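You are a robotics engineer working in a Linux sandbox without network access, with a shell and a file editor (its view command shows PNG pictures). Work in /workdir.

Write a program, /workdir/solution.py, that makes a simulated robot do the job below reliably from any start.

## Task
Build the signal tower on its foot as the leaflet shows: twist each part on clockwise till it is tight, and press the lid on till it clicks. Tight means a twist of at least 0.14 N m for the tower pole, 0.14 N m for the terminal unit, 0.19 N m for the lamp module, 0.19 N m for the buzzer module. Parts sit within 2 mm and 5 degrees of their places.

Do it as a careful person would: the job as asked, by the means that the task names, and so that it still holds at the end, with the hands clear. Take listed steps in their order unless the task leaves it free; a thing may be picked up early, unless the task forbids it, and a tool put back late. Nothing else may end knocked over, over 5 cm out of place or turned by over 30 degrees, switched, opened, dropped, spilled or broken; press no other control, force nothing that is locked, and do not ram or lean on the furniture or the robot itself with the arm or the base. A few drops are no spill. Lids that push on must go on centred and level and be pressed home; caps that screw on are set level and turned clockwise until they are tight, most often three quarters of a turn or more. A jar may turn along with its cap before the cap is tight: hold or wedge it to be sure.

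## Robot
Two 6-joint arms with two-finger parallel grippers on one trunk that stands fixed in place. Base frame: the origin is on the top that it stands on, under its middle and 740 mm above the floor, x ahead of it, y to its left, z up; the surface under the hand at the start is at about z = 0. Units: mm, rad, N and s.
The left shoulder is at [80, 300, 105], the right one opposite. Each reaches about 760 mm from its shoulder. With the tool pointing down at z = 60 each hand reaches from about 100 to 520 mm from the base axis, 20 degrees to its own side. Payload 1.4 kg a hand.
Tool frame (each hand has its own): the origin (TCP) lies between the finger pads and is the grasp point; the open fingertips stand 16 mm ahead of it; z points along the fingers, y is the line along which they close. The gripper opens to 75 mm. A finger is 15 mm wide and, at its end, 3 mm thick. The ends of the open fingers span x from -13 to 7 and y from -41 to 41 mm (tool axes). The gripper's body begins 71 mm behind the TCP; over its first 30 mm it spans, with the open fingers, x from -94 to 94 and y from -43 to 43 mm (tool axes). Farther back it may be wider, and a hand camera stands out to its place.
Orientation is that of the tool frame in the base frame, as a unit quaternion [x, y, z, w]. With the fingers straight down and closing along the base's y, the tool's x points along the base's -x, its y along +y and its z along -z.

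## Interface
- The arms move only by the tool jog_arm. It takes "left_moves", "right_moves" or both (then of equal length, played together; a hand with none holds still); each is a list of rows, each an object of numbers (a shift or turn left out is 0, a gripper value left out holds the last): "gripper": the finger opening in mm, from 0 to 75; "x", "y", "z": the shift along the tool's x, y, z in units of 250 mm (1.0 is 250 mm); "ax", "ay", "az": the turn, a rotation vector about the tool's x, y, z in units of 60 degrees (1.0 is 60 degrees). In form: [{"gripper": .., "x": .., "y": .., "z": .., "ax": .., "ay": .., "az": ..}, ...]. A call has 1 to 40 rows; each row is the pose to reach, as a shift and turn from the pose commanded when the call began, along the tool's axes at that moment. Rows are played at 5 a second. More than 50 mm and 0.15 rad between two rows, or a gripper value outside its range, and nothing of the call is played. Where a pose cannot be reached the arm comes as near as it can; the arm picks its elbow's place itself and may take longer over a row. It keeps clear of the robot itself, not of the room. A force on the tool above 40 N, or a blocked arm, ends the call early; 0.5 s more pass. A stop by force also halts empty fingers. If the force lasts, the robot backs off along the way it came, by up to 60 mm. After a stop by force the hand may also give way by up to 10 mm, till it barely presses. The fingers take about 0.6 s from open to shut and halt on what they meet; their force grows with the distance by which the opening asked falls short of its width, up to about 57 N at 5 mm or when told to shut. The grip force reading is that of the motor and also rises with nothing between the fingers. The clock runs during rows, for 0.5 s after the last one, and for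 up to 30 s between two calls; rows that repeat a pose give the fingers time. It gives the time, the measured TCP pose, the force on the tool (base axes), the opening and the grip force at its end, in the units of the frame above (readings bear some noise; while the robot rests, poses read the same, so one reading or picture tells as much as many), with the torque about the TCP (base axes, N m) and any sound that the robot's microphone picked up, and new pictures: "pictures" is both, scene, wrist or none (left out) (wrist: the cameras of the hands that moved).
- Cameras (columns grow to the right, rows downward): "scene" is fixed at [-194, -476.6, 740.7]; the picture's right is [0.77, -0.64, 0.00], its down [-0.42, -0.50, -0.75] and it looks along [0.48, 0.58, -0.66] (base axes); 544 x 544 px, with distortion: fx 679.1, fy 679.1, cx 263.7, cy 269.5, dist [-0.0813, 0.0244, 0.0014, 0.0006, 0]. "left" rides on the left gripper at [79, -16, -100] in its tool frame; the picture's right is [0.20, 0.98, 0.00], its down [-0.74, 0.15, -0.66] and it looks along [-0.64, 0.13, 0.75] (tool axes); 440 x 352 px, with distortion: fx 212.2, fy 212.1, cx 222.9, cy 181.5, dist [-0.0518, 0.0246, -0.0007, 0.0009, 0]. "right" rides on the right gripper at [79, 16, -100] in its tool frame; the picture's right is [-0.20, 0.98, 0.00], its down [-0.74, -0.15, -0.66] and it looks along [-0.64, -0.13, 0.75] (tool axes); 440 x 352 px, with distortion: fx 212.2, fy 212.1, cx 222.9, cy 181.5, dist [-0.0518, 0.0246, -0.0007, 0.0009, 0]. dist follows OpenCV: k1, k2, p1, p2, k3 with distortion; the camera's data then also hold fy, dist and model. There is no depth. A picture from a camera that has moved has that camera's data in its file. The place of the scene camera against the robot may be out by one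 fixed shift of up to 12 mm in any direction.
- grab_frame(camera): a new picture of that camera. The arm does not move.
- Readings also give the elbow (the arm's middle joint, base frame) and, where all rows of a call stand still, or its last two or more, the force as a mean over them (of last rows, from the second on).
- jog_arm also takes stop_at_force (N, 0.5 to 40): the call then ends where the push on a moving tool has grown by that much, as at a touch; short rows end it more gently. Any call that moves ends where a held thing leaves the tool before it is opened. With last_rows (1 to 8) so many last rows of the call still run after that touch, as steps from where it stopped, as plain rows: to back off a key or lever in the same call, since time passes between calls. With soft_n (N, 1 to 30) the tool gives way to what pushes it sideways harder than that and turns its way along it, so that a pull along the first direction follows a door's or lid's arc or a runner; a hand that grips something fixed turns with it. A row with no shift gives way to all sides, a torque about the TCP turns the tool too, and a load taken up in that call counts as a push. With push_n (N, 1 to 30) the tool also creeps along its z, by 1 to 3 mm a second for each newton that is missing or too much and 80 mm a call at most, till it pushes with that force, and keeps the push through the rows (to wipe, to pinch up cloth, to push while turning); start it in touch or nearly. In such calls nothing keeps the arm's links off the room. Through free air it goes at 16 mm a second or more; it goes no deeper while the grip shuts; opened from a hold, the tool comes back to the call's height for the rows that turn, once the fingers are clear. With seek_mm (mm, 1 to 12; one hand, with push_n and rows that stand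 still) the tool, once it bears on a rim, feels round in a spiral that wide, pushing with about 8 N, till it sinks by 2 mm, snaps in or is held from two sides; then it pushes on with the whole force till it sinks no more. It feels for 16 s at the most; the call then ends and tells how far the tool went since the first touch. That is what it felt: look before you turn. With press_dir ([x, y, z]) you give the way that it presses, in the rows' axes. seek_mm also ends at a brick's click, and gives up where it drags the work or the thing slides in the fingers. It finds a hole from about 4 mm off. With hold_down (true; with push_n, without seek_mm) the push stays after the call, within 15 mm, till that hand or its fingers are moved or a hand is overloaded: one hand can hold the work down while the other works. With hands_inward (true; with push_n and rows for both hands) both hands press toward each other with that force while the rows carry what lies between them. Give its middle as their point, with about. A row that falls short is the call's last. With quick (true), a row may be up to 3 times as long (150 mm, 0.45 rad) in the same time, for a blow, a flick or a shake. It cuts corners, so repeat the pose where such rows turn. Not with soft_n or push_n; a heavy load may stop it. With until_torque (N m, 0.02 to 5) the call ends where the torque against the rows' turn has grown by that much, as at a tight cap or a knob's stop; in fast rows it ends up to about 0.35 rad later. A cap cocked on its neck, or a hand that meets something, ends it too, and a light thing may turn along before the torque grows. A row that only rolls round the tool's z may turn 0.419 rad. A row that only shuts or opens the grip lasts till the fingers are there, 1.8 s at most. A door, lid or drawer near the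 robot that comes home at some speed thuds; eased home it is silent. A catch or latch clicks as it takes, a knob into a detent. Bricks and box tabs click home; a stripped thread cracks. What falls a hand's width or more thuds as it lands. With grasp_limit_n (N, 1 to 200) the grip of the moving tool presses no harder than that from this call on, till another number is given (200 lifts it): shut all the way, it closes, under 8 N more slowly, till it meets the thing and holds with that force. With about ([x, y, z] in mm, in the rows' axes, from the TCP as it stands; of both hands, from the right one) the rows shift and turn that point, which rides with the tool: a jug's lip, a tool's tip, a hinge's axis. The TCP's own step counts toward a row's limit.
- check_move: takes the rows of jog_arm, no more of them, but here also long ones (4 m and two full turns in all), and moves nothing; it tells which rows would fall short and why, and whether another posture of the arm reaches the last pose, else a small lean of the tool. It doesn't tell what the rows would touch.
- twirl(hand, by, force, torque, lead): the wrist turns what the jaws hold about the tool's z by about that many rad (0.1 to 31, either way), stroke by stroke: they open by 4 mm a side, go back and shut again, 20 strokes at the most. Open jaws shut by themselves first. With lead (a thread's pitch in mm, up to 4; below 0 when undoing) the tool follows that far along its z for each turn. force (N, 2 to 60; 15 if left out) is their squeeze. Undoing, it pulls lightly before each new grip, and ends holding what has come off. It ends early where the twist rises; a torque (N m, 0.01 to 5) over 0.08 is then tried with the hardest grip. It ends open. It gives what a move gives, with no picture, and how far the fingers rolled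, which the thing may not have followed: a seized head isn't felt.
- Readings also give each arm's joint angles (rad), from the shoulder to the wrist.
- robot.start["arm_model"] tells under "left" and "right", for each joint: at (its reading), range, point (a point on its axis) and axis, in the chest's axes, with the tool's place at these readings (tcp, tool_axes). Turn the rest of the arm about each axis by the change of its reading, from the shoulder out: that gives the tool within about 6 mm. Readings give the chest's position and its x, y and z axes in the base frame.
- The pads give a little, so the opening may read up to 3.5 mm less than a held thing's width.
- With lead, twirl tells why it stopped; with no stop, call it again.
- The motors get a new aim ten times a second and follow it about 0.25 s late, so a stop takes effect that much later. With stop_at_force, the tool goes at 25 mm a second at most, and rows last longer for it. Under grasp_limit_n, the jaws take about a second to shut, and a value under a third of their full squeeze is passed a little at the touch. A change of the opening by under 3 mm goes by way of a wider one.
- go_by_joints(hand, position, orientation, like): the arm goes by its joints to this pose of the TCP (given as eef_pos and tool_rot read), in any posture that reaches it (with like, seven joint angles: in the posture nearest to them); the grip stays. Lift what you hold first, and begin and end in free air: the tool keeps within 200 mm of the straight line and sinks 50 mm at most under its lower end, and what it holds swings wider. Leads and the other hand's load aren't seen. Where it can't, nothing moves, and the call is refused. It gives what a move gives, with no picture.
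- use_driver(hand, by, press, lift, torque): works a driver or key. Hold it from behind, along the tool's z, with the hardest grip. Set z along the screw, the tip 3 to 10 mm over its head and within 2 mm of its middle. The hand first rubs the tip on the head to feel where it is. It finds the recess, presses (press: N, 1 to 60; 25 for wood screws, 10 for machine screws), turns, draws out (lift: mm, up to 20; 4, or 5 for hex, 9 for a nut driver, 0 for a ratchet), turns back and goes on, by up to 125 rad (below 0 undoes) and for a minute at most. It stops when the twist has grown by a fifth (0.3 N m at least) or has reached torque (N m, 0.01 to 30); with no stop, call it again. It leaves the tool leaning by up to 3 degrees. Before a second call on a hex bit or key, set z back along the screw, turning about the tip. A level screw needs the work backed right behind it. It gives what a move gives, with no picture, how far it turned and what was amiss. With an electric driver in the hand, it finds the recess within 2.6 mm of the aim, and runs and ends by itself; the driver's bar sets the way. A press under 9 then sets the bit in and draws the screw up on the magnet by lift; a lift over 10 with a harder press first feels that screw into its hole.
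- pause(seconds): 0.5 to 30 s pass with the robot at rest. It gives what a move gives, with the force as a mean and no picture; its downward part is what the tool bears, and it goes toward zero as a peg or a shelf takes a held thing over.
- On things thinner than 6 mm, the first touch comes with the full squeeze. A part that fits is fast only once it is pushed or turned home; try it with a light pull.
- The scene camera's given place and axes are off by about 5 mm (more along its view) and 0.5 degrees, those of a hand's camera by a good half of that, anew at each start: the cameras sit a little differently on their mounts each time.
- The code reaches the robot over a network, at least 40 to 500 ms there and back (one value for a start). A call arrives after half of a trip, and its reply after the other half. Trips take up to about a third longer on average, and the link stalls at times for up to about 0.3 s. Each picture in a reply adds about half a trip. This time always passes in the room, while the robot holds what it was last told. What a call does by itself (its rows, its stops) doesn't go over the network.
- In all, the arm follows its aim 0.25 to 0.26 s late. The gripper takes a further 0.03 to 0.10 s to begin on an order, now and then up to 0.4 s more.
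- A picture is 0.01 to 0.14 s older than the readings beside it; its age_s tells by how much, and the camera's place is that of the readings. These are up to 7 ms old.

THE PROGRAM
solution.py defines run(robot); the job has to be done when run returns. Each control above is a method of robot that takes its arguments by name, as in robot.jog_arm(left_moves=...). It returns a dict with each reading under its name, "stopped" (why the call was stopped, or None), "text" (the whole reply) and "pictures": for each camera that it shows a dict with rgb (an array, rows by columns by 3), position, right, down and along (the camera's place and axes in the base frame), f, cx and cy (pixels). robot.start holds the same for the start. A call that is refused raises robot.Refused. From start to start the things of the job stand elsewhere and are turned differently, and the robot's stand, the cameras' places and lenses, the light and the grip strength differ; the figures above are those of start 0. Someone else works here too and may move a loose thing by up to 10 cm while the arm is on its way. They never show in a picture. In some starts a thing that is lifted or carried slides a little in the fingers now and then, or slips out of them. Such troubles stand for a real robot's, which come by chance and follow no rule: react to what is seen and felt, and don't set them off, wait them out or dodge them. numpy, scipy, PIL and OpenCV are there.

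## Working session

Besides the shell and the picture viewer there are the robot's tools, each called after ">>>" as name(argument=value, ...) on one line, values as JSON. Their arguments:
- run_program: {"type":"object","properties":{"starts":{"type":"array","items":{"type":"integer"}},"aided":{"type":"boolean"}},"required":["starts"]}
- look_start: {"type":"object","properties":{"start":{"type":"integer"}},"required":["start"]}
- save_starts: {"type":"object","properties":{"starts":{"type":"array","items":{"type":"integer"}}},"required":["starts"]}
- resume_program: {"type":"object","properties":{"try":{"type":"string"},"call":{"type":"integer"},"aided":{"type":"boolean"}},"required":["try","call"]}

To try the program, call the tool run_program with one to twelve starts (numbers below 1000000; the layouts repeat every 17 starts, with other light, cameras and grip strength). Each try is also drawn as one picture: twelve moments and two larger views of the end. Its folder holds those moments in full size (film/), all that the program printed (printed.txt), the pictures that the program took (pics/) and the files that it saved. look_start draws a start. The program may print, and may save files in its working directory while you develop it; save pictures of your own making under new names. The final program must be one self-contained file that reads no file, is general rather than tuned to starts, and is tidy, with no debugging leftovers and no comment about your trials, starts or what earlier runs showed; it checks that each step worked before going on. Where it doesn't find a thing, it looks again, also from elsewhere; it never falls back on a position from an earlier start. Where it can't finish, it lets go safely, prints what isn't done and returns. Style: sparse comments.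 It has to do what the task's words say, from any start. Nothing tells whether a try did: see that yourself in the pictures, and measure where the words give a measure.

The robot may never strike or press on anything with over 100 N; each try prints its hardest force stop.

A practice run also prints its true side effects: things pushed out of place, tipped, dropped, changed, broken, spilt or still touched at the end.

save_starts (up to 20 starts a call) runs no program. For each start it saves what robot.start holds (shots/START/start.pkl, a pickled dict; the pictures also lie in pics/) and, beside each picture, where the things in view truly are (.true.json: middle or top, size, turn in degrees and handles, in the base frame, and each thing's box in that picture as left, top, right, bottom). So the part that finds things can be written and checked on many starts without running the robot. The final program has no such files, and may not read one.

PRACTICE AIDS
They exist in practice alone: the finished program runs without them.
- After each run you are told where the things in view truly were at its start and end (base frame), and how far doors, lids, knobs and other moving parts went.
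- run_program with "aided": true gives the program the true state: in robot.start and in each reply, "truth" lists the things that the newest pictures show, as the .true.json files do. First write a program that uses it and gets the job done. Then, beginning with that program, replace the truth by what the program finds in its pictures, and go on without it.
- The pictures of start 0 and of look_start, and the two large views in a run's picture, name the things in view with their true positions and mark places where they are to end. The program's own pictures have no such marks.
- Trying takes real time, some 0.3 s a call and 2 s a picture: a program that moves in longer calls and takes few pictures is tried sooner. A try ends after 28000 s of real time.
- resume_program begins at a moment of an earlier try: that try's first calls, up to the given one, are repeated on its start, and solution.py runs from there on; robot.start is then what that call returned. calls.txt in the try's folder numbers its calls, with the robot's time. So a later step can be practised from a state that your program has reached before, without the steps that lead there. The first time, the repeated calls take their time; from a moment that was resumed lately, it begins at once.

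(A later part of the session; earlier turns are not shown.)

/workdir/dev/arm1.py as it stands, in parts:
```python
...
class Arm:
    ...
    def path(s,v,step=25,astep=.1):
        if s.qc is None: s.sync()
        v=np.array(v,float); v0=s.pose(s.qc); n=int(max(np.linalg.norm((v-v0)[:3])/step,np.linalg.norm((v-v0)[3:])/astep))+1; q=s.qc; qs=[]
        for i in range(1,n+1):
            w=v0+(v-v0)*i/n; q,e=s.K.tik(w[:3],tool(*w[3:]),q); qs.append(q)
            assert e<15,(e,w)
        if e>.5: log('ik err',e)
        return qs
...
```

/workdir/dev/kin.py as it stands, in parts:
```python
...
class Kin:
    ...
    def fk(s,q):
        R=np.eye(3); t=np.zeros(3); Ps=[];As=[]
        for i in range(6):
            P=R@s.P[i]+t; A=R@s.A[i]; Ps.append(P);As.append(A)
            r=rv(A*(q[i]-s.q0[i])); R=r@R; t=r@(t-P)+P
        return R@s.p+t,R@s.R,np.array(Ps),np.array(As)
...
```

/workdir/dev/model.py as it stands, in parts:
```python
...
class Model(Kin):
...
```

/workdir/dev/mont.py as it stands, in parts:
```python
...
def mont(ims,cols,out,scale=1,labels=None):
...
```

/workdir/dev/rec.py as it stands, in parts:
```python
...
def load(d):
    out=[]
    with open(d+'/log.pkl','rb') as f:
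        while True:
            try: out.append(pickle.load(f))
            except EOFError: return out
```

View /workdir/dev/v.png

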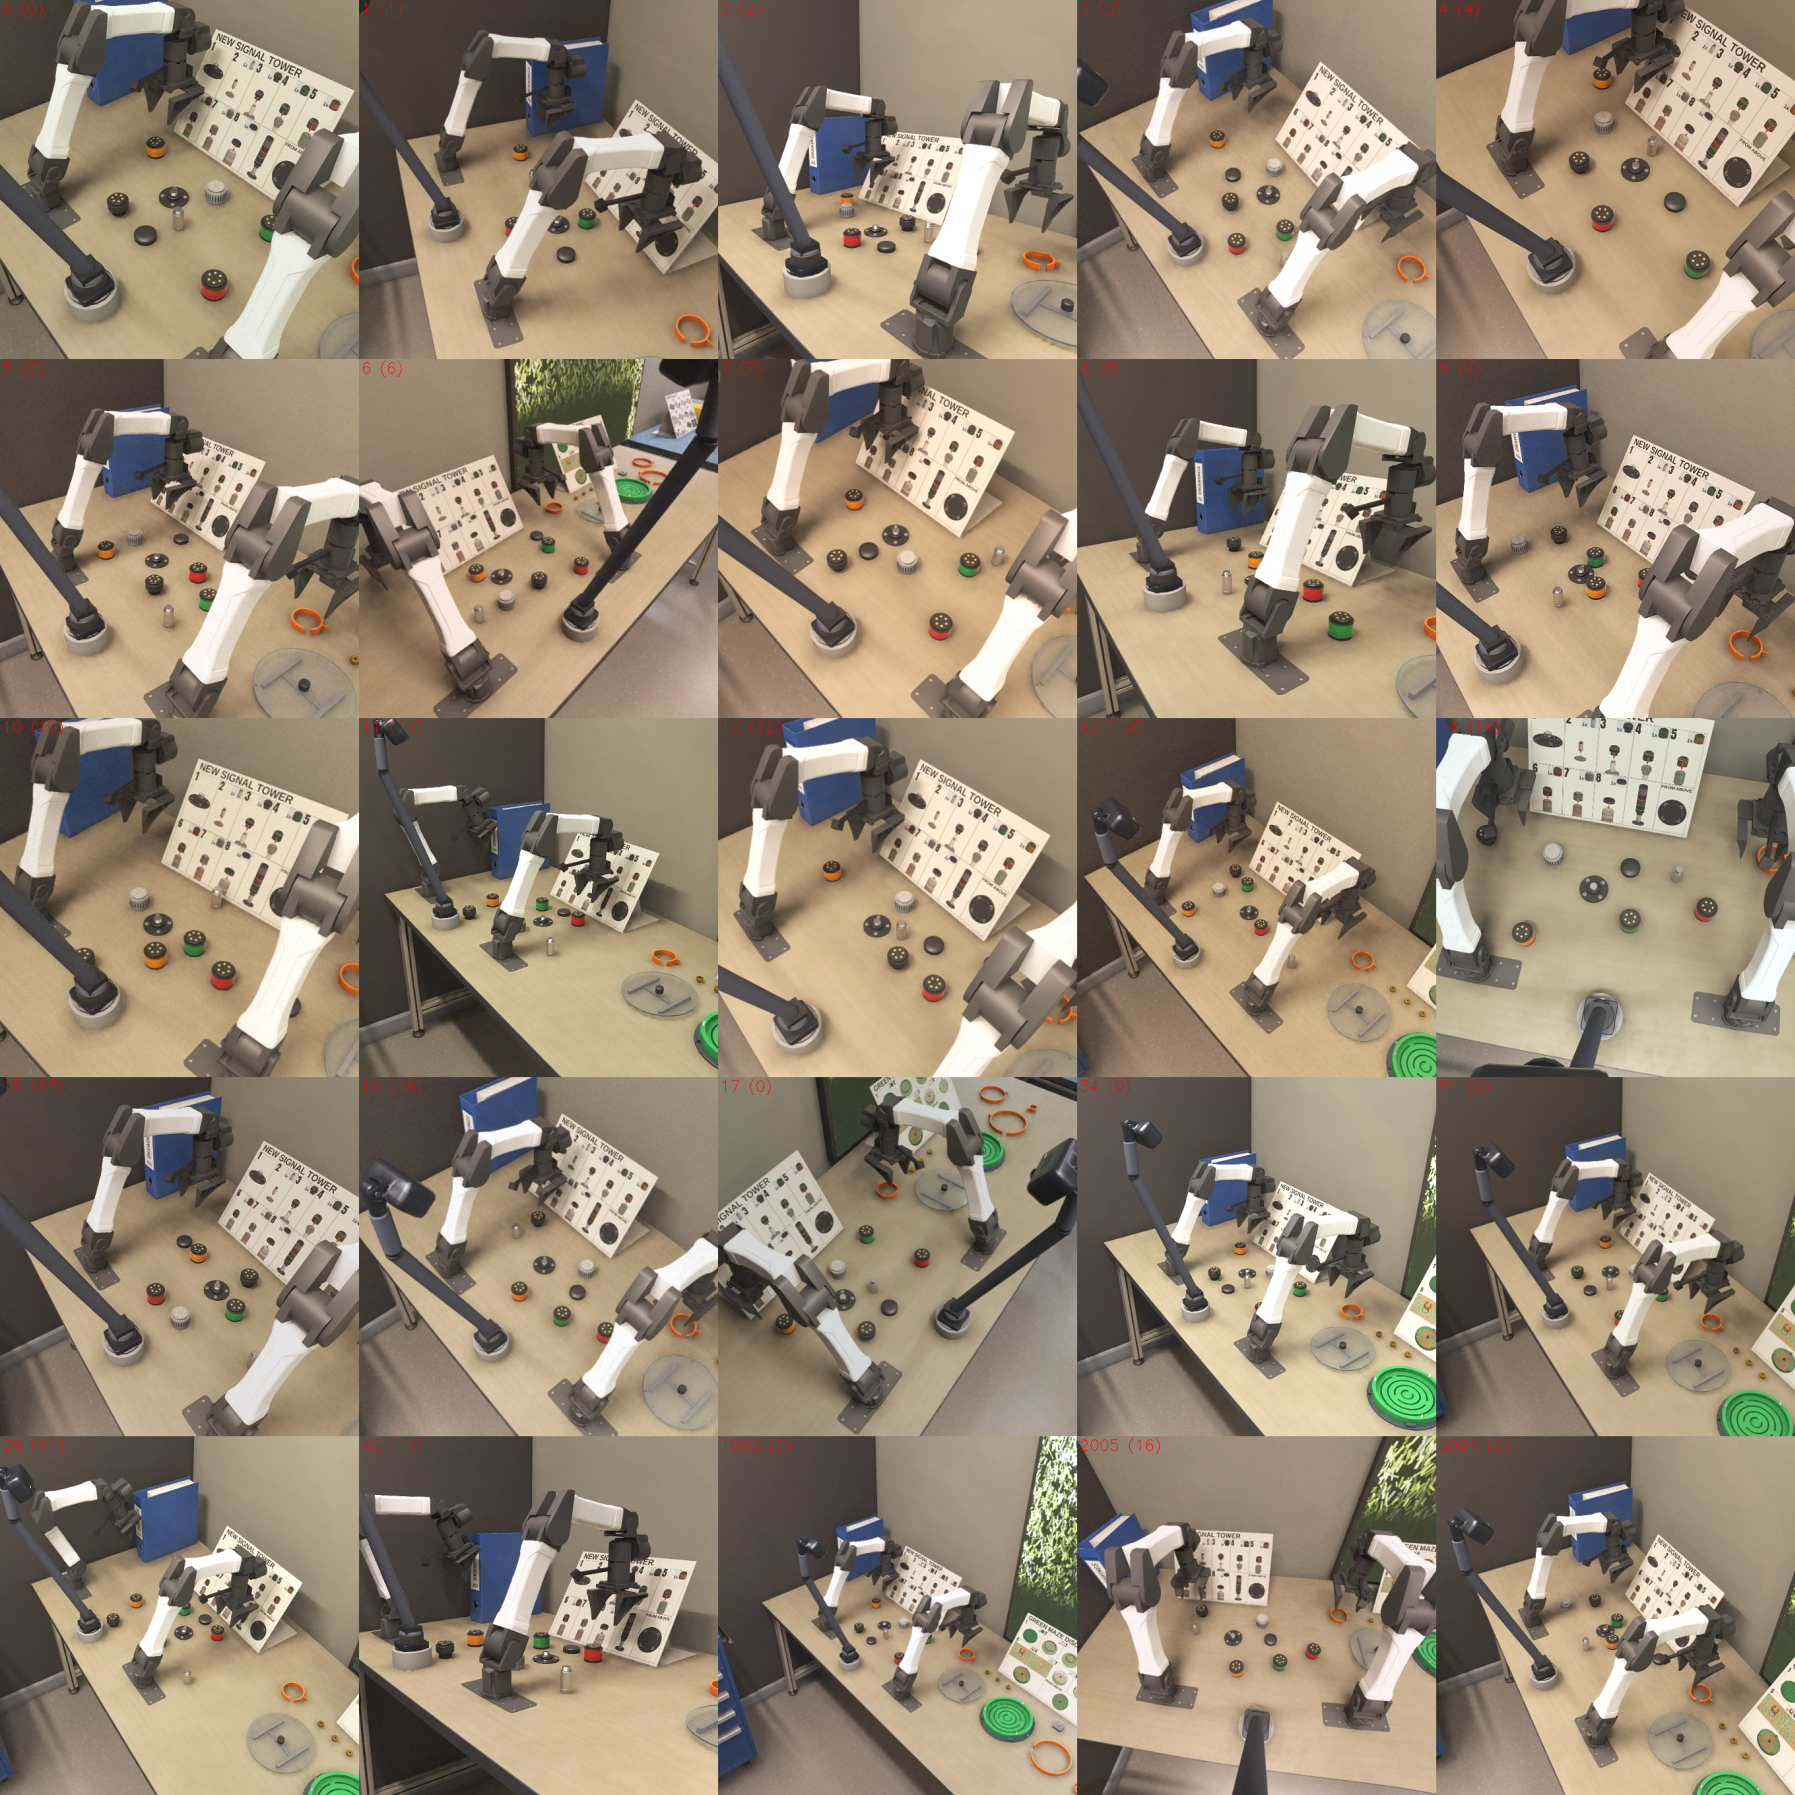

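```bash
cd /workdir; cat > dev/layouts.py <<'E'
import json,glob,numpy as np,cv2,sys,pickle
sys.path.insert(0,'/workdir/dev')
JOB=('tower pole','terminal unit','lamp module','buzzer module','tower lid')
def things(st):
    out={}
    for d in glob.glob('/workdir/shots/*'):
        if int(d.split('/')[-1])%17!=st%17: continue
        for f in glob.glob(d+'/pics/*.true.json'):
            for t in json.load(open(f))['things']: out[(t['name'],round(t['centre'][0]/12),round(t['centre'][1]/12))]=t
    T=list(out.values()); foot=None
    for t in T:
        if t['name']=='ring binder': foot=np.array(t['centre'][:2])-(230,500)
    if foot is None:
      for t in T:
        if t['name']=='small maze ring': foot=np.array(t['centre'][:2])-(156,-431)
    return T,foot
if __name__=='__main__':
  from mont import mont
  ims=[]
  for st in range(17):
    T,foot=things(st); im=np.full((300,480,3),255,np.uint8); s=.4
    P=lambda x,y:(int(240-y*s),int(270-x*s))
    for t in T:
        c=t['centre']
        if t['name'] in JOB: cv2.circle(im,P(*c[:2]),int(t['size'][0]/2*s),(0,0,200),1); cv2.putText(im,{'tower pole':'P','terminal unit':'T','lamp module':'L','buzzer module':'B','tower lid':'d'}[t['name']],tuple(np.array(P(*c[:2]))+(-4,4)),0,.4,(0,0,0))
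        else:
            a=np.radians(t['yaw']); R=np.array([[np.cos(a),-np.sin(a)],[np.sin(a),np.cos(a)]]); pts=[c[:2]+R@(np.array(t['size'][:2])/2*k) for k in((1,1),(1,-1),(-1,-1),(-1,1))]
            cv2.polylines(im,[np.array([P(*p) for p in pts])],True,(200,100,0))
    cv2.circle(im,P(*foot),15,(0,0,0),-1)
    for y in(300,-300,0): cv2.circle(im,P(60 if y else 0,y),18,(120,120,120),2)
    cv2.rectangle(im,(0,0),(479,299),(0,0,0)); ims.append(im)
  mont(ims,4,'/workdir/dev/v.png',.85,list(range(17)))
E
rm -f dev/v.png; python3 dev/layouts.py
```

```text
(no output)
```

View /workdir/dev/v.png

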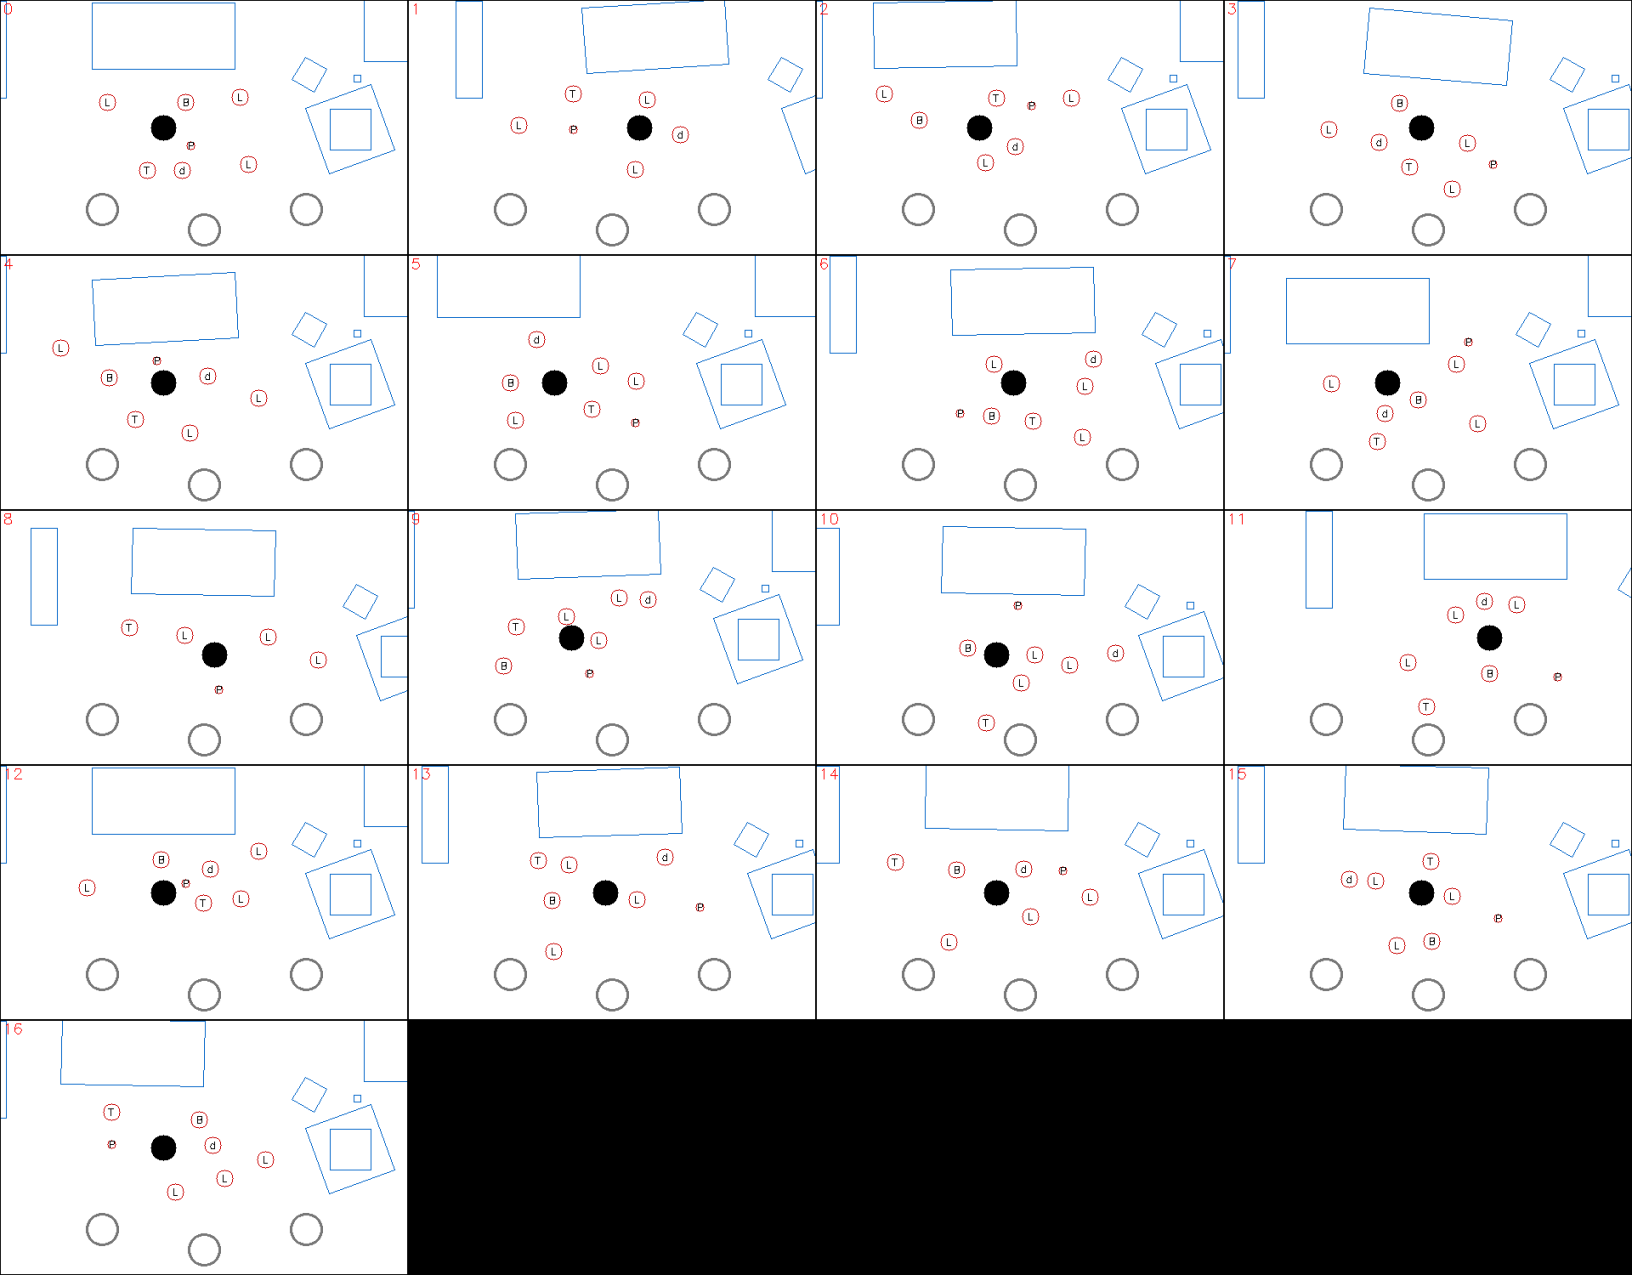

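```bash
cd /workdir; cat > dev/base.py <<'E'
import cv2
import numpy as np
from scipy.spatial.transform import Rotation

UP = np.array([0., 0., 1.])

# Link vectors of the stretched-up arm: shoulder, elbow, wrist pitch, wrist centre, TCP.
LINKS = np.array([[20, 0, 105], [0, 0, 264], [-60, 0, 245], [0, 0, 74], [44, 0, 166.3]])
JOINT_AXES = (2, 1, 1, 1, 0, 2)
LOWER = np.array([-2.55, -1.53, .04, -1.53, -1.53, -2.05])
UPPER = np.array([2.55, 2.05, 3.05, 1.53, 1.53, 2.05])
SAG = np.array([0, .24, .2, .3, 1., 0]) * 1e-4
FRICTION = np.array([.010, .014, .019, .017, .014, .011])


def rot(axis, angle):
    angle = np.asarray(angle, float)
    i, j = (axis + 1) % 3, (axis + 2) % 3
    R = np.zeros(angle.shape + (3, 3))
    R[..., axis, axis] = 1
    R[..., i, i] = R[..., j, j] = np.cos(angle)
    R[..., j, i], R[..., i, j] = np.sin(angle), -np.sin(angle)
    return R


def turn(vector):
    return Rotation.from_rotvec(vector).as_matrix()


def log_turn(R):
    return Rotation.from_matrix(R).as_rotvec()


def norm(v):
    return np.linalg.norm(v, axis=-1)


def unit(v):
    return v / (norm(v)[..., None] + 1e-12)


def wrap(angle):
    return (angle + np.pi) % (2 * np.pi) - np.pi


def tool_axes(pose):
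    """A pose is x, y, z of the TCP, the hand's heading and its forward tilt from straight down."""
    return rot(2, pose[..., 3]) @ rot(1, np.pi - pose[..., 4])


def forward(q):
    """Joint frames and link ends, seen from the arm's base."""
    frames = [rot(2, q[..., 0])]
    for i in range(1, 6):
        frames.append(frames[-1] @ rot(JOINT_AXES[i], q[..., i]))
    return frames, np.cumsum([frames[i] @ link for i, link in zip((0, 1, 2, 3, 5), LINKS)], 0)


def inverse(p, R):
    wrist = p - R @ LINKS[4]
    swing = np.arctan2(wrist[..., 1], wrist[..., 0])
    M = rot(2, -swing) @ R
    pitch = np.arctan2(M[..., 0, 2], M[..., 2, 2]) % (2 * np.pi)
    out = norm(wrist[..., :2]) - LINKS[0, 0] - LINKS[3, 2] * np.sin(pitch)
    up = wrist[..., 2] - LINKS[0, 2] - LINKS[3, 2] * np.cos(pitch)
    a, b = norm(LINKS[1:3])
    bend = np.arccos(np.clip((out ** 2 + up ** 2 - a * a - b * b) / (2 * a * b), -1, 1))
    shoulder = np.arctan2(out, up) - np.arctan2(b * np.sin(bend), a + b * np.cos(bend))
    elbow = np.where(bend < .2, -1, bend - np.arctan2(LINKS[2, 0], LINKS[2, 2]))
    return np.stack([swing, shoulder, elbow, pitch - shoulder - elbow,
                     -np.arcsin(np.clip(M[..., 1, 2], -1, 1)), np.arctan2(M[..., 1, 0], M[..., 1, 1])], -1)


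def sag(q):
    frames, ends = forward(q)
    weight = ends[4] - frames[5] @ [45, 0, 90]
    return SAG * np.stack([(np.cross(UP, weight - ends[np.clip(i - 1, 0, 3)]) * frames[i][..., k]).sum(-1)
                           for i, k in enumerate(JOINT_AXES)], -1)
E
cat > dev/sv1.py <<'E'
from base import *
class Arm:
    def __init__(s,robot,side):
        s.robot,s.side=robot,side
        s.base=np.r_[np.add(robot.start['arm_model'][side]['point'][0],robot.start['chest position'])[:2],0]
        s.inward=-np.sign(s.base[1]); s.read(robot.start); s.aim=None
    def read(s,r):
        s.q=inverse(r[s.side+'_eef_pos']-s.base,Rotation.from_quat(r[s.side+'_tool_rot']).as_matrix())
        if r['stopped'] or 'out of reach' in r['text']: print(r['stopped'],r['text'][-300:]); s.aim=None
        return r
    def sync(s):
        f,e=forward(s.q); q=s.q
        s.read(s.robot.go_by_joints(hand=s.side,position=(e[4]+s.base).tolist(),orientation=Rotation.from_matrix(f[5]).as_quat().tolist())); s.aim=q
    def play(s,qs,**k):
        f0,e0=forward(s.aim); f,e=forward(qs)
        rows=np.c_[(e[4]-e0[4])@f0[5]/250,log_turn(f0[5].T@f[5])/np.radians(60)]
        s.aim=qs[-1]
        return s.read(s.robot.jog_arm(**{s.side+'_moves':[dict(zip(('x','y','z','ax','ay','az'),r)) for r in rows.tolist()]},**k))
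    def pose(s,q):
        f,e=forward(q); R=f[5]
        return np.r_[e[4]+s.base,q[0]+wrap(np.arctan2(-R[0,1],R[1,1])-q[0]),np.arctan2(-R[2,0],-R[2,2])]
    def go(s,v,**k):
        if s.aim is None: s.sync()
        v0=s.pose(s.aim); n=int(max(norm((v-v0)[:3])/35,norm((v-v0)[3:])/.12))+1
        vs=np.linspace(v0,v,n+1)[1:]; qs=inverse(vs[:,:3]-s.base,tool_axes(vs))
        if (qs<LOWER).any() or (qs>UPPER).any(): print('limit',s.side,v,qs.max(0),qs.min(0))
        return s.play(np.r_[qs,qs[-1:]],**k)
LOOKS=[(150,.2,150,-.45,0),(150,.3,150,.45,0),(170,.9,150,1.45,0),(280,.9,150,1.7,0),(300,.8,140,.8,.3),(280,.8,150,-.2,0),(250,.5,190,.6,.55)]
def run(robot):
    arms=[Arm(robot,h) for h in('left','right')]
    park=lambda a:np.r_[a.base[:2]+[160,0],150,0,0]
    for a in arms: a.go(park(a))
    for a in arms:
        for r,az,z,yaw,t in LOOKS:
            a.go(np.r_[a.base[:2]+r*np.array([np.cos(az),np.sin(az*a.inward)]),z,yaw*a.inward,t],pictures='wrist')
        a.go(park(a))
E
cat > solution.py <<'E'
import sys; sys.path.insert(0,'/workdir/dev')
import sv1; from rec import Rec
def run(robot): sv1.run(Rec(robot))
E
cd dev; python3 - <<'E'
from sv1 import *
import pickle
np.set_printoptions(suppress=True,precision=3,linewidth=200)
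S=pickle.load(open('../shots/11/start.pkl','rb'))
class R: start=S
for h in('left','right'):
    a=Arm(R,h); print(a.q,S[h+'_joint angles'],a.pose(a.q),sag(a.q))
    for r,az,z,yaw,t in LOOKS:
        v=np.r_[a.base[:2]+r*np.array([np.cos(az),np.sin(az*a.inward)]),z,yaw*a.inward,t]; print(inverse(v[:3]-a.base,tool_axes(v)))
from model import *
M=Model(S['arm_model']['left'],np.array([0,0,105.])); q=np.array([.3,.4,1.2,1.,1.2,.4]); p,Rr,Ps,As=M.fk(q); arm=np.cross(p-Rr@[45,0,90]-Ps,[0,0,-1]); print(M.sag*(arm*As).sum(1)); qq=inverse(p-[60,300,0],Rr); print(qq,sag(qq))
E
```

```text
[-0.013 -0.367  1.946  1.062  0.012 -0.014] [0.014, -0.368, 0.0, 1.948, 1.061, 1.56, 0.016] [307.5   294.3   177.6    -0.006   0.501] [ 0.     0.005  0.006  0.002 -0.    -0.   ]
[-0.057 -0.319  1.993  1.468 -0.    -0.507]
[-0.334 -0.294  1.975  1.46   0.     0.116]
[-1.01  -0.236  1.934  1.444  0.     0.44 ]
[-1.001  0.157  1.557  1.428  0.     0.699]
[-0.8   -0.003  1.76   1.084 -0.     0.   ]
[-0.679  0.133  1.585  1.424 -0.    -0.879]
[-0.475 -0.39   1.924  1.06   0.065  0.106]
[ 0.008  0.441  1.287  1.423 -0.01   0.016] [0.009, 0.442, 0.0, 1.286, 1.424, 1.56, 0.016] [ 397.7   -294.7    124.7     -0.008   -0.01 ] [ 0.     0.009  0.005 -0.     0.     0.   ]
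[ 0.057 -0.319  1.993  1.468  0.     0.507]
[ 0.334 -0.294  1.975  1.46  -0.    -0.116]
[ 1.01  -0.236  1.934  1.444 -0.    -0.44 ]
[ 1.001  0.157  1.557  1.428 -0.    -0.699]
[ 0.8   -0.003  1.76   1.084  0.    -0.   ]
[0.679 0.133 1.585 1.424 0.    0.879]
[ 0.475 -0.39   1.924  1.06  -0.065 -0.106]
[0.    0.01  0.006 0.002 0.002 0.   ]
[-0.3    0.4    1.2    1.     0.371 -0.4  ] [ 0.     0.01   0.006  0.002 -0.002 -0.   ]
```

>>> run_program(starts=[17,18,19,20,21,22,23,24,25,26,27,28], aided=true)

```text
start 17: the program ran to its end; ended at 48 s after 20 calls; force stops 0; side effects: none; picture: runs/021_start17/film.png
truly, at the start (base frame, mm): tower pole middle [246.0, 40.0, 30.0], turned 21.0 degrees; terminal unit middle [174.0, 167.0, 21.0], turned 10.0 degrees; lamp module middle [388.0, -105.0, 21.0], turned -7.0 degrees; lamp module middle [374.0, 284.0, 21.0], turned -103.0 degrees; lamp module middle [191.0, -132.0, 21.0], turned 40.0 degrees; buzzer module middle [374.0, 54.0, 21.0], turned -136.0 degrees; tower lid middle [173.0, 64.0, 8.0], turned 167.0 degrees; small maze ring middle [456.0, -311.0, 9.0], turned -30.0 degrees; brass nut middle [445.0, -450.0, 8.0], turned -90.0 degrees; clear cover middle [295.0, -430.0, 22.0], turned -70.0 degrees; cover rest middle [295.0, -430.0, 6.0], turned -90.0 degrees; leaflet middle [569.0, 120.0, 133.0], turned -90.0 degrees; ring binder middle [530.0, 620.0, 159.0], turned -90.0 degrees; leaflet middle [591.0, -680.0, 133.0], turned -90.0 degrees
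truly, at the end (base frame, mm): tower pole middle [246.0, 40.0, 30.0], turned 21.0 degrees; terminal unit middle [174.0, 167.0, 21.0], turned 10.0 degrees; lamp module middle [388.0, -105.0, 21.0], turned -7.0 degrees; lamp module middle [374.0, 284.0, 21.0], turned -103.0 degrees; lamp module middle [191.0, -132.0, 21.0], turned 40.0 degrees; buzzer module middle [374.0, 54.0, 21.0], turned -136.0 degrees; tower lid middle [173.0, 64.0, 8.0], turned 167.0 degrees; clear cover middle [295.0, -430.0, 22.0], turned -70.0 degrees; cover rest middle [295.0, -430.0, 6.0], turned -90.0 degrees; small maze ring middle [456.0, -311.0, 9.0], turned -30.0 degrees; brass nut middle [445.0, -450.0, 8.0], turned -90.0 degrees; leaflet middle [569.0, 120.0, 133.0], turned -90.0 degrees

start 18: the program ran to its end; ended at 44 s after 20 calls; force stops 0; side effects: none; picture: runs/021_start18/film.png
truly, at the start (base frame, mm): tower pole middle [295.0, 113.0, 30.0], turned 90.0 degrees; terminal unit middle [399.0, 113.0, 21.0], turned -137.0 degrees; lamp module middle [381.0, -103.0, 21.0], turned 7.0 degrees; lamp module middle [307.0, 273.0, 21.0], turned -107.0 degrees; lamp module middle [176.0, -68.0, 21.0], turned 80.0 degrees; buzzer module middle [296.0, 17.0, 21.0], turned -41.0 degrees; tower lid middle [278.0, -200.0, 8.0], turned 53.0 degrees; ring binder middle [530.0, 420.0, 159.0], turned -90.0 degrees; leaflet middle [569.0, -128.0, 133.0], turned -86.0 degrees; small maze ring middle [456.0, -511.0, 9.0], turned -30.0 degrees; clear cover middle [295.0, -630.0, 22.0], turned -70.0 degrees; cover rest middle [295.0, -630.0, 6.0], turned -90.0 degrees
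truly, at the end (base frame, mm): tower pole middle [295.0, 113.0, 30.0], turned 90.0 degrees; terminal unit middle [399.0, 113.0, 21.0], turned -137.0 degrees; lamp module middle [381.0, -103.0, 21.0], turned 7.0 degrees; lamp module middle [307.0, 273.0, 21.0], turned -107.0 degrees; lamp module middle [176.0, -68.0, 21.0], turned 80.0 degrees; buzzer module middle [296.0, 17.0, 21.0], turned -41.0 degrees; tower lid middle [278.0, -200.0, 8.0], turned 53.0 degrees; ring binder middle [530.0, 420.0, 159.0], turned -90.0 degrees; small maze ring middle [456.0, -511.0, 9.0], turned -30.0 degrees; clear cover middle [295.0, -630.0, 22.0], turned -70.0 degrees; cover rest middle [295.0, -630.0, 6.0], turned -90.0 degrees; leaflet middle [569.0, -128.0, 133.0], turned -86.0 degrees; brass nut middle [445.0, -650.0, 8.0], turned -90.0 degrees

start 19: the program ran to its end; ended at 44 s after 20 calls; force stops 0; side effects: none; picture: runs/021_start19/film.png
truly, at the start (base frame, mm): tower pole middle [363.0, -34.0, 30.0], turned 38.0 degrees; terminal unit middle [386.0, 69.0, 21.0], turned -154.0 degrees; lamp module middle [386.0, -150.0, 21.0], turned 62.0 degrees; lamp module middle [399.0, 399.0, 21.0], turned 96.0 degrees; lamp module middle [197.0, 101.0, 21.0], turned 58.0 degrees; buzzer module middle [322.0, 296.0, 21.0], turned -48.0 degrees; tower lid middle [245.0, 14.0, 8.0], turned -13.0 degrees; small maze ring middle [456.0, -311.0, 9.0], turned -30.0 degrees; leaflet middle [573.0, 220.0, 133.0], turned -89.0 degrees; brass nut middle [445.0, -450.0, 8.0], turned -90.0 degrees; clear cover middle [295.0, -430.0, 22.0], turned -70.0 degrees; cover rest middle [295.0, -430.0, 6.0], turned -90.0 degrees; ring binder middle [530.0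, 620.0, 159.0], turned -90.0 degrees; leaflet middle [591.0, -680.0, 133.0], turned -90.0 degrees
truly, at the end (base frame, mm): tower pole middle [363.0, -34.0, 30.0], turned 38.0 degrees; terminal unit middle [386.0, 69.0, 21.0], turned -154.0 degrees; lamp module middle [386.0, -150.0, 21.0], turned 62.0 degrees; lamp module middle [399.0, 399.0, 21.0], turned 96.0 degrees; lamp module middle [197.0, 101.0, 21.0], turned 58.0 degrees; buzzer module middle [322.0, 296.0, 21.0], turned -48.0 degrees; tower lid middle [245.0, 14.0, 8.0], turned -13.0 degrees; clear cover middle [295.0, -430.0, 22.0], turned -70.0 degrees; cover rest middle [295.0, -430.0, 6.0], turned -90.0 degrees; small maze ring middle [456.0, -311.0, 9.0], turned -30.0 degrees; brass nut middle [445.0, -450.0, 8.0], turned -90.0 degrees; leaflet middle [573.0, 220.0, 133.0], turned -89.0 degrees; ring binder middle [530.0, 620.0, 159.0], turned -90.0 degrees

start 20: the program ran to its end; ended at 43 s after 20 calls; force stops 0; side effects: none; picture: runs/021_start20/film.png
truly, at the start (base frame, mm): tower pole middle [191.0, -192.0, 30.0], turned 122.0 degrees; terminal unit middle [184.0, 54.0, 21.0], turned 99.0 degrees; lamp module middle [255.0, -115.0, 21.0], turned 100.0 degrees; lamp module middle [295.0, 291.0, 21.0], turned 135.0 degrees; lamp module middle [120.0, -72.0, 21.0], turned -46.0 degrees; buzzer module middle [372.0, 84.0, 21.0], turned -136.0 degrees; tower lid middle [256.0, 144.0, 8.0], turned -108.0 degrees; small maze ring middle [456.0, -411.0, 9.0], turned -30.0 degrees; ring binder middle [530.0, 520.0, 159.0], turned -90.0 degrees; clear cover middle [295.0, -530.0, 22.0], turned -70.0 degrees; cover rest middle [295.0, -530.0, 6.0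], turned -90.0 degrees; brass nut middle [445.0, -550.0, 8.0], turned -90.0 degrees; leaflet middle [537.0, -30.0, 133.0], turned -95.0 degrees
truly, at the end (base frame, mm): tower pole middle [191.0, -192.0, 30.0], turned 122.0 degrees; terminal unit middle [184.0, 54.0, 21.0], turned 99.0 degrees; lamp module middle [255.0, -115.0, 21.0], turned 100.0 degrees; lamp module middle [295.0, 291.0, 21.0], turned 135.0 degrees; lamp module middle [120.0, -72.0, 21.0], turned -46.0 degrees; buzzer module middle [372.0, 84.0, 21.0], turned -136.0 degrees; tower lid middle [256.0, 144.0, 8.0], turned -108.0 degrees; clear cover middle [295.0, -530.0, 22.0], turned -70.0 degrees; cover rest middle [295.0, -530.0, 6.0], turned -90.0 degrees; small maze ring middle [456.0, -411.0, 9.0], turned -30.0 degrees; brass nut middle [445.0, -550.0, 8.0], turned -90.0 degrees; ring binder middle [530.0, 520.0, 159.0], turned -90.0 degrees; leaflet middle [537.0, -30.0, 133.0], turned -95.0 degrees

start 21: the program ran to its end; ended at 52 s after 20 calls; force stops 0; side effects: none; picture: runs/021_start21/film.png
truly, at the start (base frame, mm): tower pole middle [364.0, 139.0, 30.0], turned 175.0 degrees; terminal unit middle [191.0, 201.0, 21.0], turned -37.0 degrees; lamp module middle [254.0, -162.0, 21.0], turned 96.0 degrees; lamp module middle [402.0, 421.0, 21.0], turned -147.0 degrees; lamp module middle [152.0, 42.0, 21.0], turned 82.0 degrees; buzzer module middle [313.0, 279.0, 21.0], turned -17.0 degrees; tower lid middle [319.0, -10.0, 8.0], turned 120.0 degrees; small maze ring middle [456.0, -311.0, 9.0], turned -30.0 degrees; brass nut middle [445.0, -450.0, 8.0], turned -90.0 degrees; clear cover middle [295.0, -430.0, 22.0], turned -70.0 degrees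; cover rest middle [295.0, -430.0, 6.0], turned -90.0 degrees; leaflet middle [516.0, 113.0, 133.0], turned -87.0 degrees; ring binder middle [530.0, 620.0, 159.0], turned -90.0 degrees; leaflet middle [591.0, -680.0, 133.0], turned -90.0 degrees
truly, at the end (base frame, mm): tower pole middle [364.0, 139.0, 30.0], turned 175.0 degrees; terminal unit middle [191.0, 201.0, 21.0], turned -37.0 degrees; lamp module middle [254.0, -162.0, 21.0], turned 96.0 degrees; lamp module middle [402.0, 421.0, 21.0], turned -147.0 degrees; lamp module middle [152.0, 42.0, 21.0], turned 82.0 degrees; buzzer module middle [313.0, 279.0, 21.0], turned -17.0 degrees; tower lid middle [319.0, -10.0, 8.0], turned 120.0 degrees; clear cover middle [295.0, -430.0, 22.0], turned -70.0 degrees; cover rest middle [295.0, -430.0, 6.0], turned -90.0 degrees; small maze ring middle [456.0, -311.0, 9.0], turned -30.0 degrees; brass nut middle [445.0, -450.0, 8.0], turned -90.0 degrees; leaflet middle [516.0, 113.0, 133.0], turned -87.0 degrees; ring binder middle [530.0, 620.0, 159.0], turned -90.0 degrees

start 22: the program ran to its end; ended at 47 s after 20 calls; force stops 0; side effects: none; picture: runs/021_start22/film.png
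truly, at the start (base frame, mm): tower pole middle [181.0, -69.0, 30.0], turned -115.0 degrees; terminal unit middle [221.0, 58.0, 21.0], turned -106.0 degrees; lamp module middle [303.0, -70.0, 21.0], turned 169.0 degrees; lamp module middle [190.0, 284.0, 21.0], turned -102.0 degrees; lamp module middle [350.0, 34.0, 21.0], turned 43.0 degrees; buzzer module middle [299.0, 300.0, 21.0], turned -63.0 degrees; tower lid middle [426.0, 221.0, 8.0], turned -38.0 degrees; small maze ring middle [456.0, -261.0, 9.0], turned -30.0 degrees; brass nut middle [445.0, -400.0, 8.0], turned -90.0 degrees; clear cover middle [295.0, -380.0, 22.0], turned -70.0 degrees; cover rest middle [295.0, -380.0, 6.0], turned -90.0 degrees; leaflet middle [587.0, 303.0, 133.0], turned -90.0 degrees; leaflet middle [591.0, -630.0, 133.0], turned -90.0 degrees; ring binder middle [530.0, 670.0, 159.0], turned -90.0 degrees
truly, at the end (base frame, mm): tower pole middle [181.0, -69.0, 30.0], turned -115.0 degrees; terminal unit middle [221.0, 58.0, 21.0], turned -106.0 degrees; lamp module middle [303.0, -70.0, 21.0], turned 169.0 degrees; lamp module middle [190.0, 284.0, 21.0], turned -102.0 degrees; lamp module middle [350.0, 34.0, 21.0], turned 43.0 degrees; buzzer module middle [299.0, 300.0, 21.0], turned -63.0 degrees; tower lid middle [426.0, 221.0, 8.0], turned -38.0 degrees; clear cover middle [295.0, -380.0, 22.0], turned -70.0 degrees; cover rest middle [295.0, -380.0, 6.0], turned -90.0 degrees; small maze ring middle [456.0, -261.0, 9.0], turned -30.0 degrees; brass nut middle [445.0, -400.0, 8.0], turned -90.0 degrees; leaflet middle [587.0, 303.0, 133.0], turned -90.0 degrees

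start 23: the program ran to its end; ended at 52 s after 20 calls; force stops 0; side effects: none; picture: runs/021_start23/film.png
truly, at the start (base frame, mm): tower pole middle [210.0, 176.0, 30.0], turned 45.0 degrees; terminal unit middle [187.0, -38.0, 21.0], turned -28.0 degrees; lamp module middle [289.0, -190.0, 21.0], turned -85.0 degrees; lamp module middle [355.0, 76.0, 21.0], turned -76.0 degrees; lamp module middle [138.0, -184.0, 21.0], turned 28.0 degrees; buzzer module middle [201.0, 85.0, 21.0], turned 19.0 degrees; tower lid middle [370.0, -215.0, 8.0], turned -98.0 degrees; small maze ring middle [456.0, -411.0, 9.0], turned -30.0 degrees; ring binder middle [530.0, 520.0, 159.0], turned -90.0 degrees; clear cover middle [295.0, -530.0, 22.0], turned -70.0 degrees; cover rest middle [295.0, -530.0, 6.0], turned -90.0 degrees; brass nut middle [445.0, -550.0, 8.0], turned -90.0 degrees; leaflet middle [539.0, -9.0, 133.0], turned -89.0 degrees
truly, at the end (base frame, mm): tower pole middle [210.0, 176.0, 30.0], turned 45.0 degrees; terminal unit middle [187.0, -38.0, 21.0], turned -28.0 degrees; lamp module middle [289.0, -190.0, 21.0], turned -85.0 degrees; lamp module middle [355.0, 76.0, 21.0], turned -76.0 degrees; lamp module middle [138.0, -184.0, 21.0], turned 28.0 degrees; buzzer module middle [201.0, 85.0, 21.0], turned 19.0 degrees; tower lid middle [370.0, -215.0, 8.0], turned -98.0 degrees; clear cover middle [295.0, -530.0, 22.0], turned -70.0 degrees; cover rest middle [295.0, -530.0, 6.0], turned -90.0 degrees; small maze ring middle [456.0, -411.0, 9.0], turned -30.0 degrees; brass nut middle [445.0, -550.0, 8.0], turned -90.0 degrees; ring binder middle [530.0, 520.0, 159.0], turned -90.0 degrees; leaflet middle [539.0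, -9.0, 133.0], turned -89.0 degrees

start 24: the program ran to its end; ended at 46 s after 20 calls; force stops 0; side effects: none; picture: runs/021_start24/film.png
truly, at the start (base frame, mm): tower pole middle [420.0, -118.0, 30.0], turned 174.0 degrees; terminal unit middle [127.0, 148.0, 21.0], turned -41.0 degrees; lamp module middle [353.0, -83.0, 21.0], turned 7.0 degrees; lamp module middle [297.0, 283.0, 21.0], turned 129.0 degrees; lamp module middle [178.0, -146.0, 21.0], turned 45.0 degrees; buzzer module middle [249.0, 28.0, 21.0], turned 67.0 degrees; tower lid middle [210.0, 126.0, 8.0], turned 88.0 degrees; small maze ring middle [456.0, -311.0, 9.0], turned -30.0 degrees; leaflet middle [510.0, 206.0, 133.0], turned -90.0 degrees; brass nut middle [445.0, -450.0, 8.0], turned -90.0 degrees; clear cover middle [295.0, -430.0, 22.0], turned -70.0 degrees; cover rest middle [295.0, -430.0, 6.0], turned -90.0 degrees; ring binder middle [530.0, 620.0, 159.0], turned -90.0 degrees; leaflet middle [591.0, -680.0, 133.0], turned -90.0 degrees
truly, at the end (base frame, mm): tower pole middle [420.0, -118.0, 30.0], turned 174.0 degrees; terminal unit middle [127.0, 148.0, 21.0], turned -41.0 degrees; lamp module middle [353.0, -83.0, 21.0], turned 7.0 degrees; lamp module middle [297.0, 283.0, 21.0], turned 129.0 degrees; lamp module middle [178.0, -146.0, 21.0], turned 45.0 degrees; buzzer module middle [249.0, 28.0, 21.0], turned 67.0 degrees; tower lid middle [210.0, 126.0, 8.0], turned 88.0 degrees; clear cover middle [295.0, -430.0, 22.0], turned -70.0 degrees; cover rest middle [295.0, -430.0, 6.0], turned -90.0 degrees; small maze ring middle [456.0, -311.0, 9.0], turned -30.0 degrees; leaflet middle [510.0, 206.0, 133.0], turned -90.0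 degrees; brass nut middle [445.0, -450.0, 8.0], turned -90.0 degrees

start 25: the program ran to its end; ended at 48 s after 20 calls; force stops 0; side effects: none; picture: runs/021_start25/film.png
truly, at the start (base frame, mm): tower pole middle [146.0, -43.0, 30.0], turned -86.0 degrees; terminal unit middle [330.0, 218.0, 21.0], turned 45.0 degrees; lamp module middle [235.0, -336.0, 21.0], turned -1.0 degrees; lamp module middle [307.0, 57.0, 21.0], turned -26.0 degrees; lamp module middle [302.0, -188.0, 21.0], turned -13.0 degrees; buzzer module middle [23.0, 104.0, 21.0], turned -36.0 degrees; tower lid middle [207.0, -137.0, 8.0], turned 108.0 degrees; ring binder middle [480.0, 470.0, 159.0], turned -90.0 degrees; small maze ring middle [406.0, -461.0, 9.0], turned -30.0 degrees; leaflet middle [522.0, 1.0, 133.0], turned -91.0 degrees; brass nut middle [395.0, -600.0, 8.0], turned -90.0 degrees; clear cover middle [245.0, -580.0, 22.0], turned -70.0 degrees; cover rest middle [245.0, -580.0, 6.0], turned -90.0 degrees
truly, at the end (base frame, mm): tower pole middle [146.0, -43.0, 30.0], turned -86.0 degrees; terminal unit middle [330.0, 218.0, 21.0], turned 45.0 degrees; lamp module middle [235.0, -336.0, 21.0], turned -1.0 degrees; lamp module middle [307.0, 57.0, 21.0], turned -26.0 degrees; lamp module middle [302.0, -188.0, 21.0], turned -13.0 degrees; buzzer module middle [23.0, 104.0, 21.0], turned -36.0 degrees; tower lid middle [207.0, -137.0, 8.0], turned 108.0 degrees; small maze ring middle [406.0, -461.0, 9.0], turned -30.0 degrees; ring binder middle [480.0, 470.0, 159.0], turned -90.0 degrees; clear cover middle [245.0, -580.0, 22.0], turned -70.0 degrees; cover rest middle [245.0, -580.0, 6.0], turned -90.0 degrees; brass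 nut middle [395.0, -600.0, 8.0], turned -90.0 degrees; leaflet middle [522.0, 1.0, 133.0], turned -91.0 degrees

start 26: the program ran to its end; ended at 42 s after 20 calls; force stops 0; side effects: none; picture: runs/021_start26/film.png
truly, at the start (base frame, mm): tower pole middle [194.0, 66.0, 30.0], turned 78.0 degrees; terminal unit middle [332.0, 281.0, 21.0], turned 12.0 degrees; lamp module middle [361.0, 134.0, 21.0], turned 136.0 degrees; lamp module middle [292.0, 39.0, 21.0], turned -173.0 degrees; lamp module middle [417.0, -21.0, 21.0], turned 50.0 degrees; buzzer module middle [216.0, 319.0, 21.0], turned -18.0 degrees; tower lid middle [412.0, -106.0, 8.0], turned 68.0 degrees; small maze ring middle [456.0, -311.0, 9.0], turned -30.0 degrees; brass nut middle [445.0, -450.0, 8.0], turned -90.0 degrees; clear cover middle [295.0, -430.0, 22.0], turned -70.0 degrees; cover rest middle [295.0, -430.0, 6.0], turned -90.0 degrees; leaflet middle [575.0, 70.0, 133.0], turned -88.0 degrees; ring binder middle [530.0, 620.0, 159.0], turned -90.0 degrees; leaflet middle [591.0, -680.0, 133.0], turned -90.0 degrees
truly, at the end (base frame, mm): tower pole middle [194.0, 66.0, 30.0], turned 78.0 degrees; terminal unit middle [332.0, 281.0, 21.0], turned 12.0 degrees; lamp module middle [361.0, 134.0, 21.0], turned 136.0 degrees; lamp module middle [292.0, 39.0, 21.0], turned -173.0 degrees; lamp module middle [417.0, -21.0, 21.0], turned 50.0 degrees; buzzer module middle [216.0, 319.0, 21.0], turned -18.0 degrees; tower lid middle [412.0, -106.0, 8.0], turned 68.0 degrees; clear cover middle [295.0, -430.0, 22.0], turned -70.0 degrees; cover rest middle [295.0, -430.0, 6.0], turned -90.0 degrees; small maze ring middle [456.0, -311.0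, 9.0], turned -30.0 degrees; brass nut middle [445.0, -450.0, 8.0], turned -90.0 degrees; leaflet middle [575.0, 70.0, 133.0], turned -88.0 degrees; ring binder middle [530.0, 620.0, 159.0], turned -90.0 degrees

start 27: the program ran to its end; ended at 46 s after 20 calls; force stops 0; side effects: none; picture: runs/021_start27/film.png
truly, at the start (base frame, mm): tower pole middle [394.0, 7.0, 30.0], turned 96.0 degrees; terminal unit middle [50.0, 99.0, 21.0], turned 82.0 degrees; lamp module middle [249.0, -44.0, 21.0], turned 174.0 degrees; lamp module middle [166.0, -3.0, 21.0], turned 13.0 degrees; lamp module middle [220.0, -145.0, 21.0], turned 150.0 degrees; buzzer module middle [270.0, 153.0, 21.0], turned 157.0 degrees; tower lid middle [255.0, -282.0, 8.0], turned -173.0 degrees; small maze ring middle [406.0, -361.0, 9.0], turned -30.0 degrees; brass nut middle [395.0, -500.0, 8.0], turned -90.0 degrees; clear cover middle [245.0, -480.0, 22.0], turned -70.0 degrees; cover rest middle [245.0, -480.0, 6.0], turned -90.0 degrees; ring binder middle [480.0, 570.0, 159.0], turned -90.0 degrees; leaflet middle [525.0, 19.0, 133.0], turned -91.0 degrees
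truly, at the end (base frame, mm): tower pole middle [394.0, 7.0, 30.0], turned 96.0 degrees; terminal unit middle [50.0, 99.0, 21.0], turned 82.0 degrees; lamp module middle [249.0, -44.0, 21.0], turned 174.0 degrees; lamp module middle [166.0, -3.0, 21.0], turned 13.0 degrees; lamp module middle [220.0, -145.0, 21.0], turned 150.0 degrees; buzzer module middle [270.0, 153.0, 21.0], turned 157.0 degrees; tower lid middle [255.0, -282.0, 8.0], turned -173.0 degrees; clear cover middle [245.0, -480.0, 22.0], turned -70.0 degrees; cover rest middle [245.0, -480.0, 6.0], turned -90.0 degrees; small maze ring middle [406.0, -361.0, 9.0], turned -30.0 degrees; brass nut middle [395.0, -500.0, 8.0], turned -90.0 degrees; ring binder middle [480.0, 570.0, 159.0], turned -90.0 degrees; leaflet middle [525.0, 19.0, 133.0], turned -91.0 degrees

start 28: the program ran to its end; ended at 41 s after 20 calls; force stops 0; side effects: none; picture: runs/021_start28/film.png
truly, at the start (base frame, mm): tower pole middle [185.0, -382.0, 30.0], turned -65.0 degrees; terminal unit middle [96.0, 3.0, 21.0], turned -155.0 degrees; lamp module middle [366.0, -81.0, 21.0], turned -137.0 degrees; lamp module middle [227.0, 58.0, 21.0], turned -22.0 degrees; lamp module middle [397.0, -261.0, 21.0], turned 137.0 degrees; buzzer module middle [195.0, -182.0, 21.0], turned 137.0 degrees; tower lid middle [407.0, -166.0, 8.0], turned -67.0 degrees; leaflet middle [567.0, -199.0, 133.0], turned -90.0 degrees; ring binder middle [530.0, 320.0, 159.0], turned -90.0 degrees; small maze ring middle [456.0, -611.0, 9.0], turned -30.0 degrees
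truly, at the end (base frame, mm): tower pole middle [185.0, -382.0, 30.0], turned -65.0 degrees; terminal unit middle [96.0, 3.0, 21.0], turned -155.0 degrees; lamp module middle [366.0, -81.0, 21.0], turned -137.0 degrees; lamp module middle [227.0, 58.0, 21.0], turned -22.0 degrees; lamp module middle [397.0, -261.0, 21.0], turned 137.0 degrees; buzzer module middle [195.0, -182.0, 21.0], turned 137.0 degrees; tower lid middle [407.0, -166.0, 8.0], turned -67.0 degrees; ring binder middle [530.0, 320.0, 159.0], turned -90.0 degrees; leaflet middle [567.0, -199.0, 133.0], turned -90.0 degrees; small maze ring middle [456.0, -611.0, 9.0], turned -30.0 degrees
```

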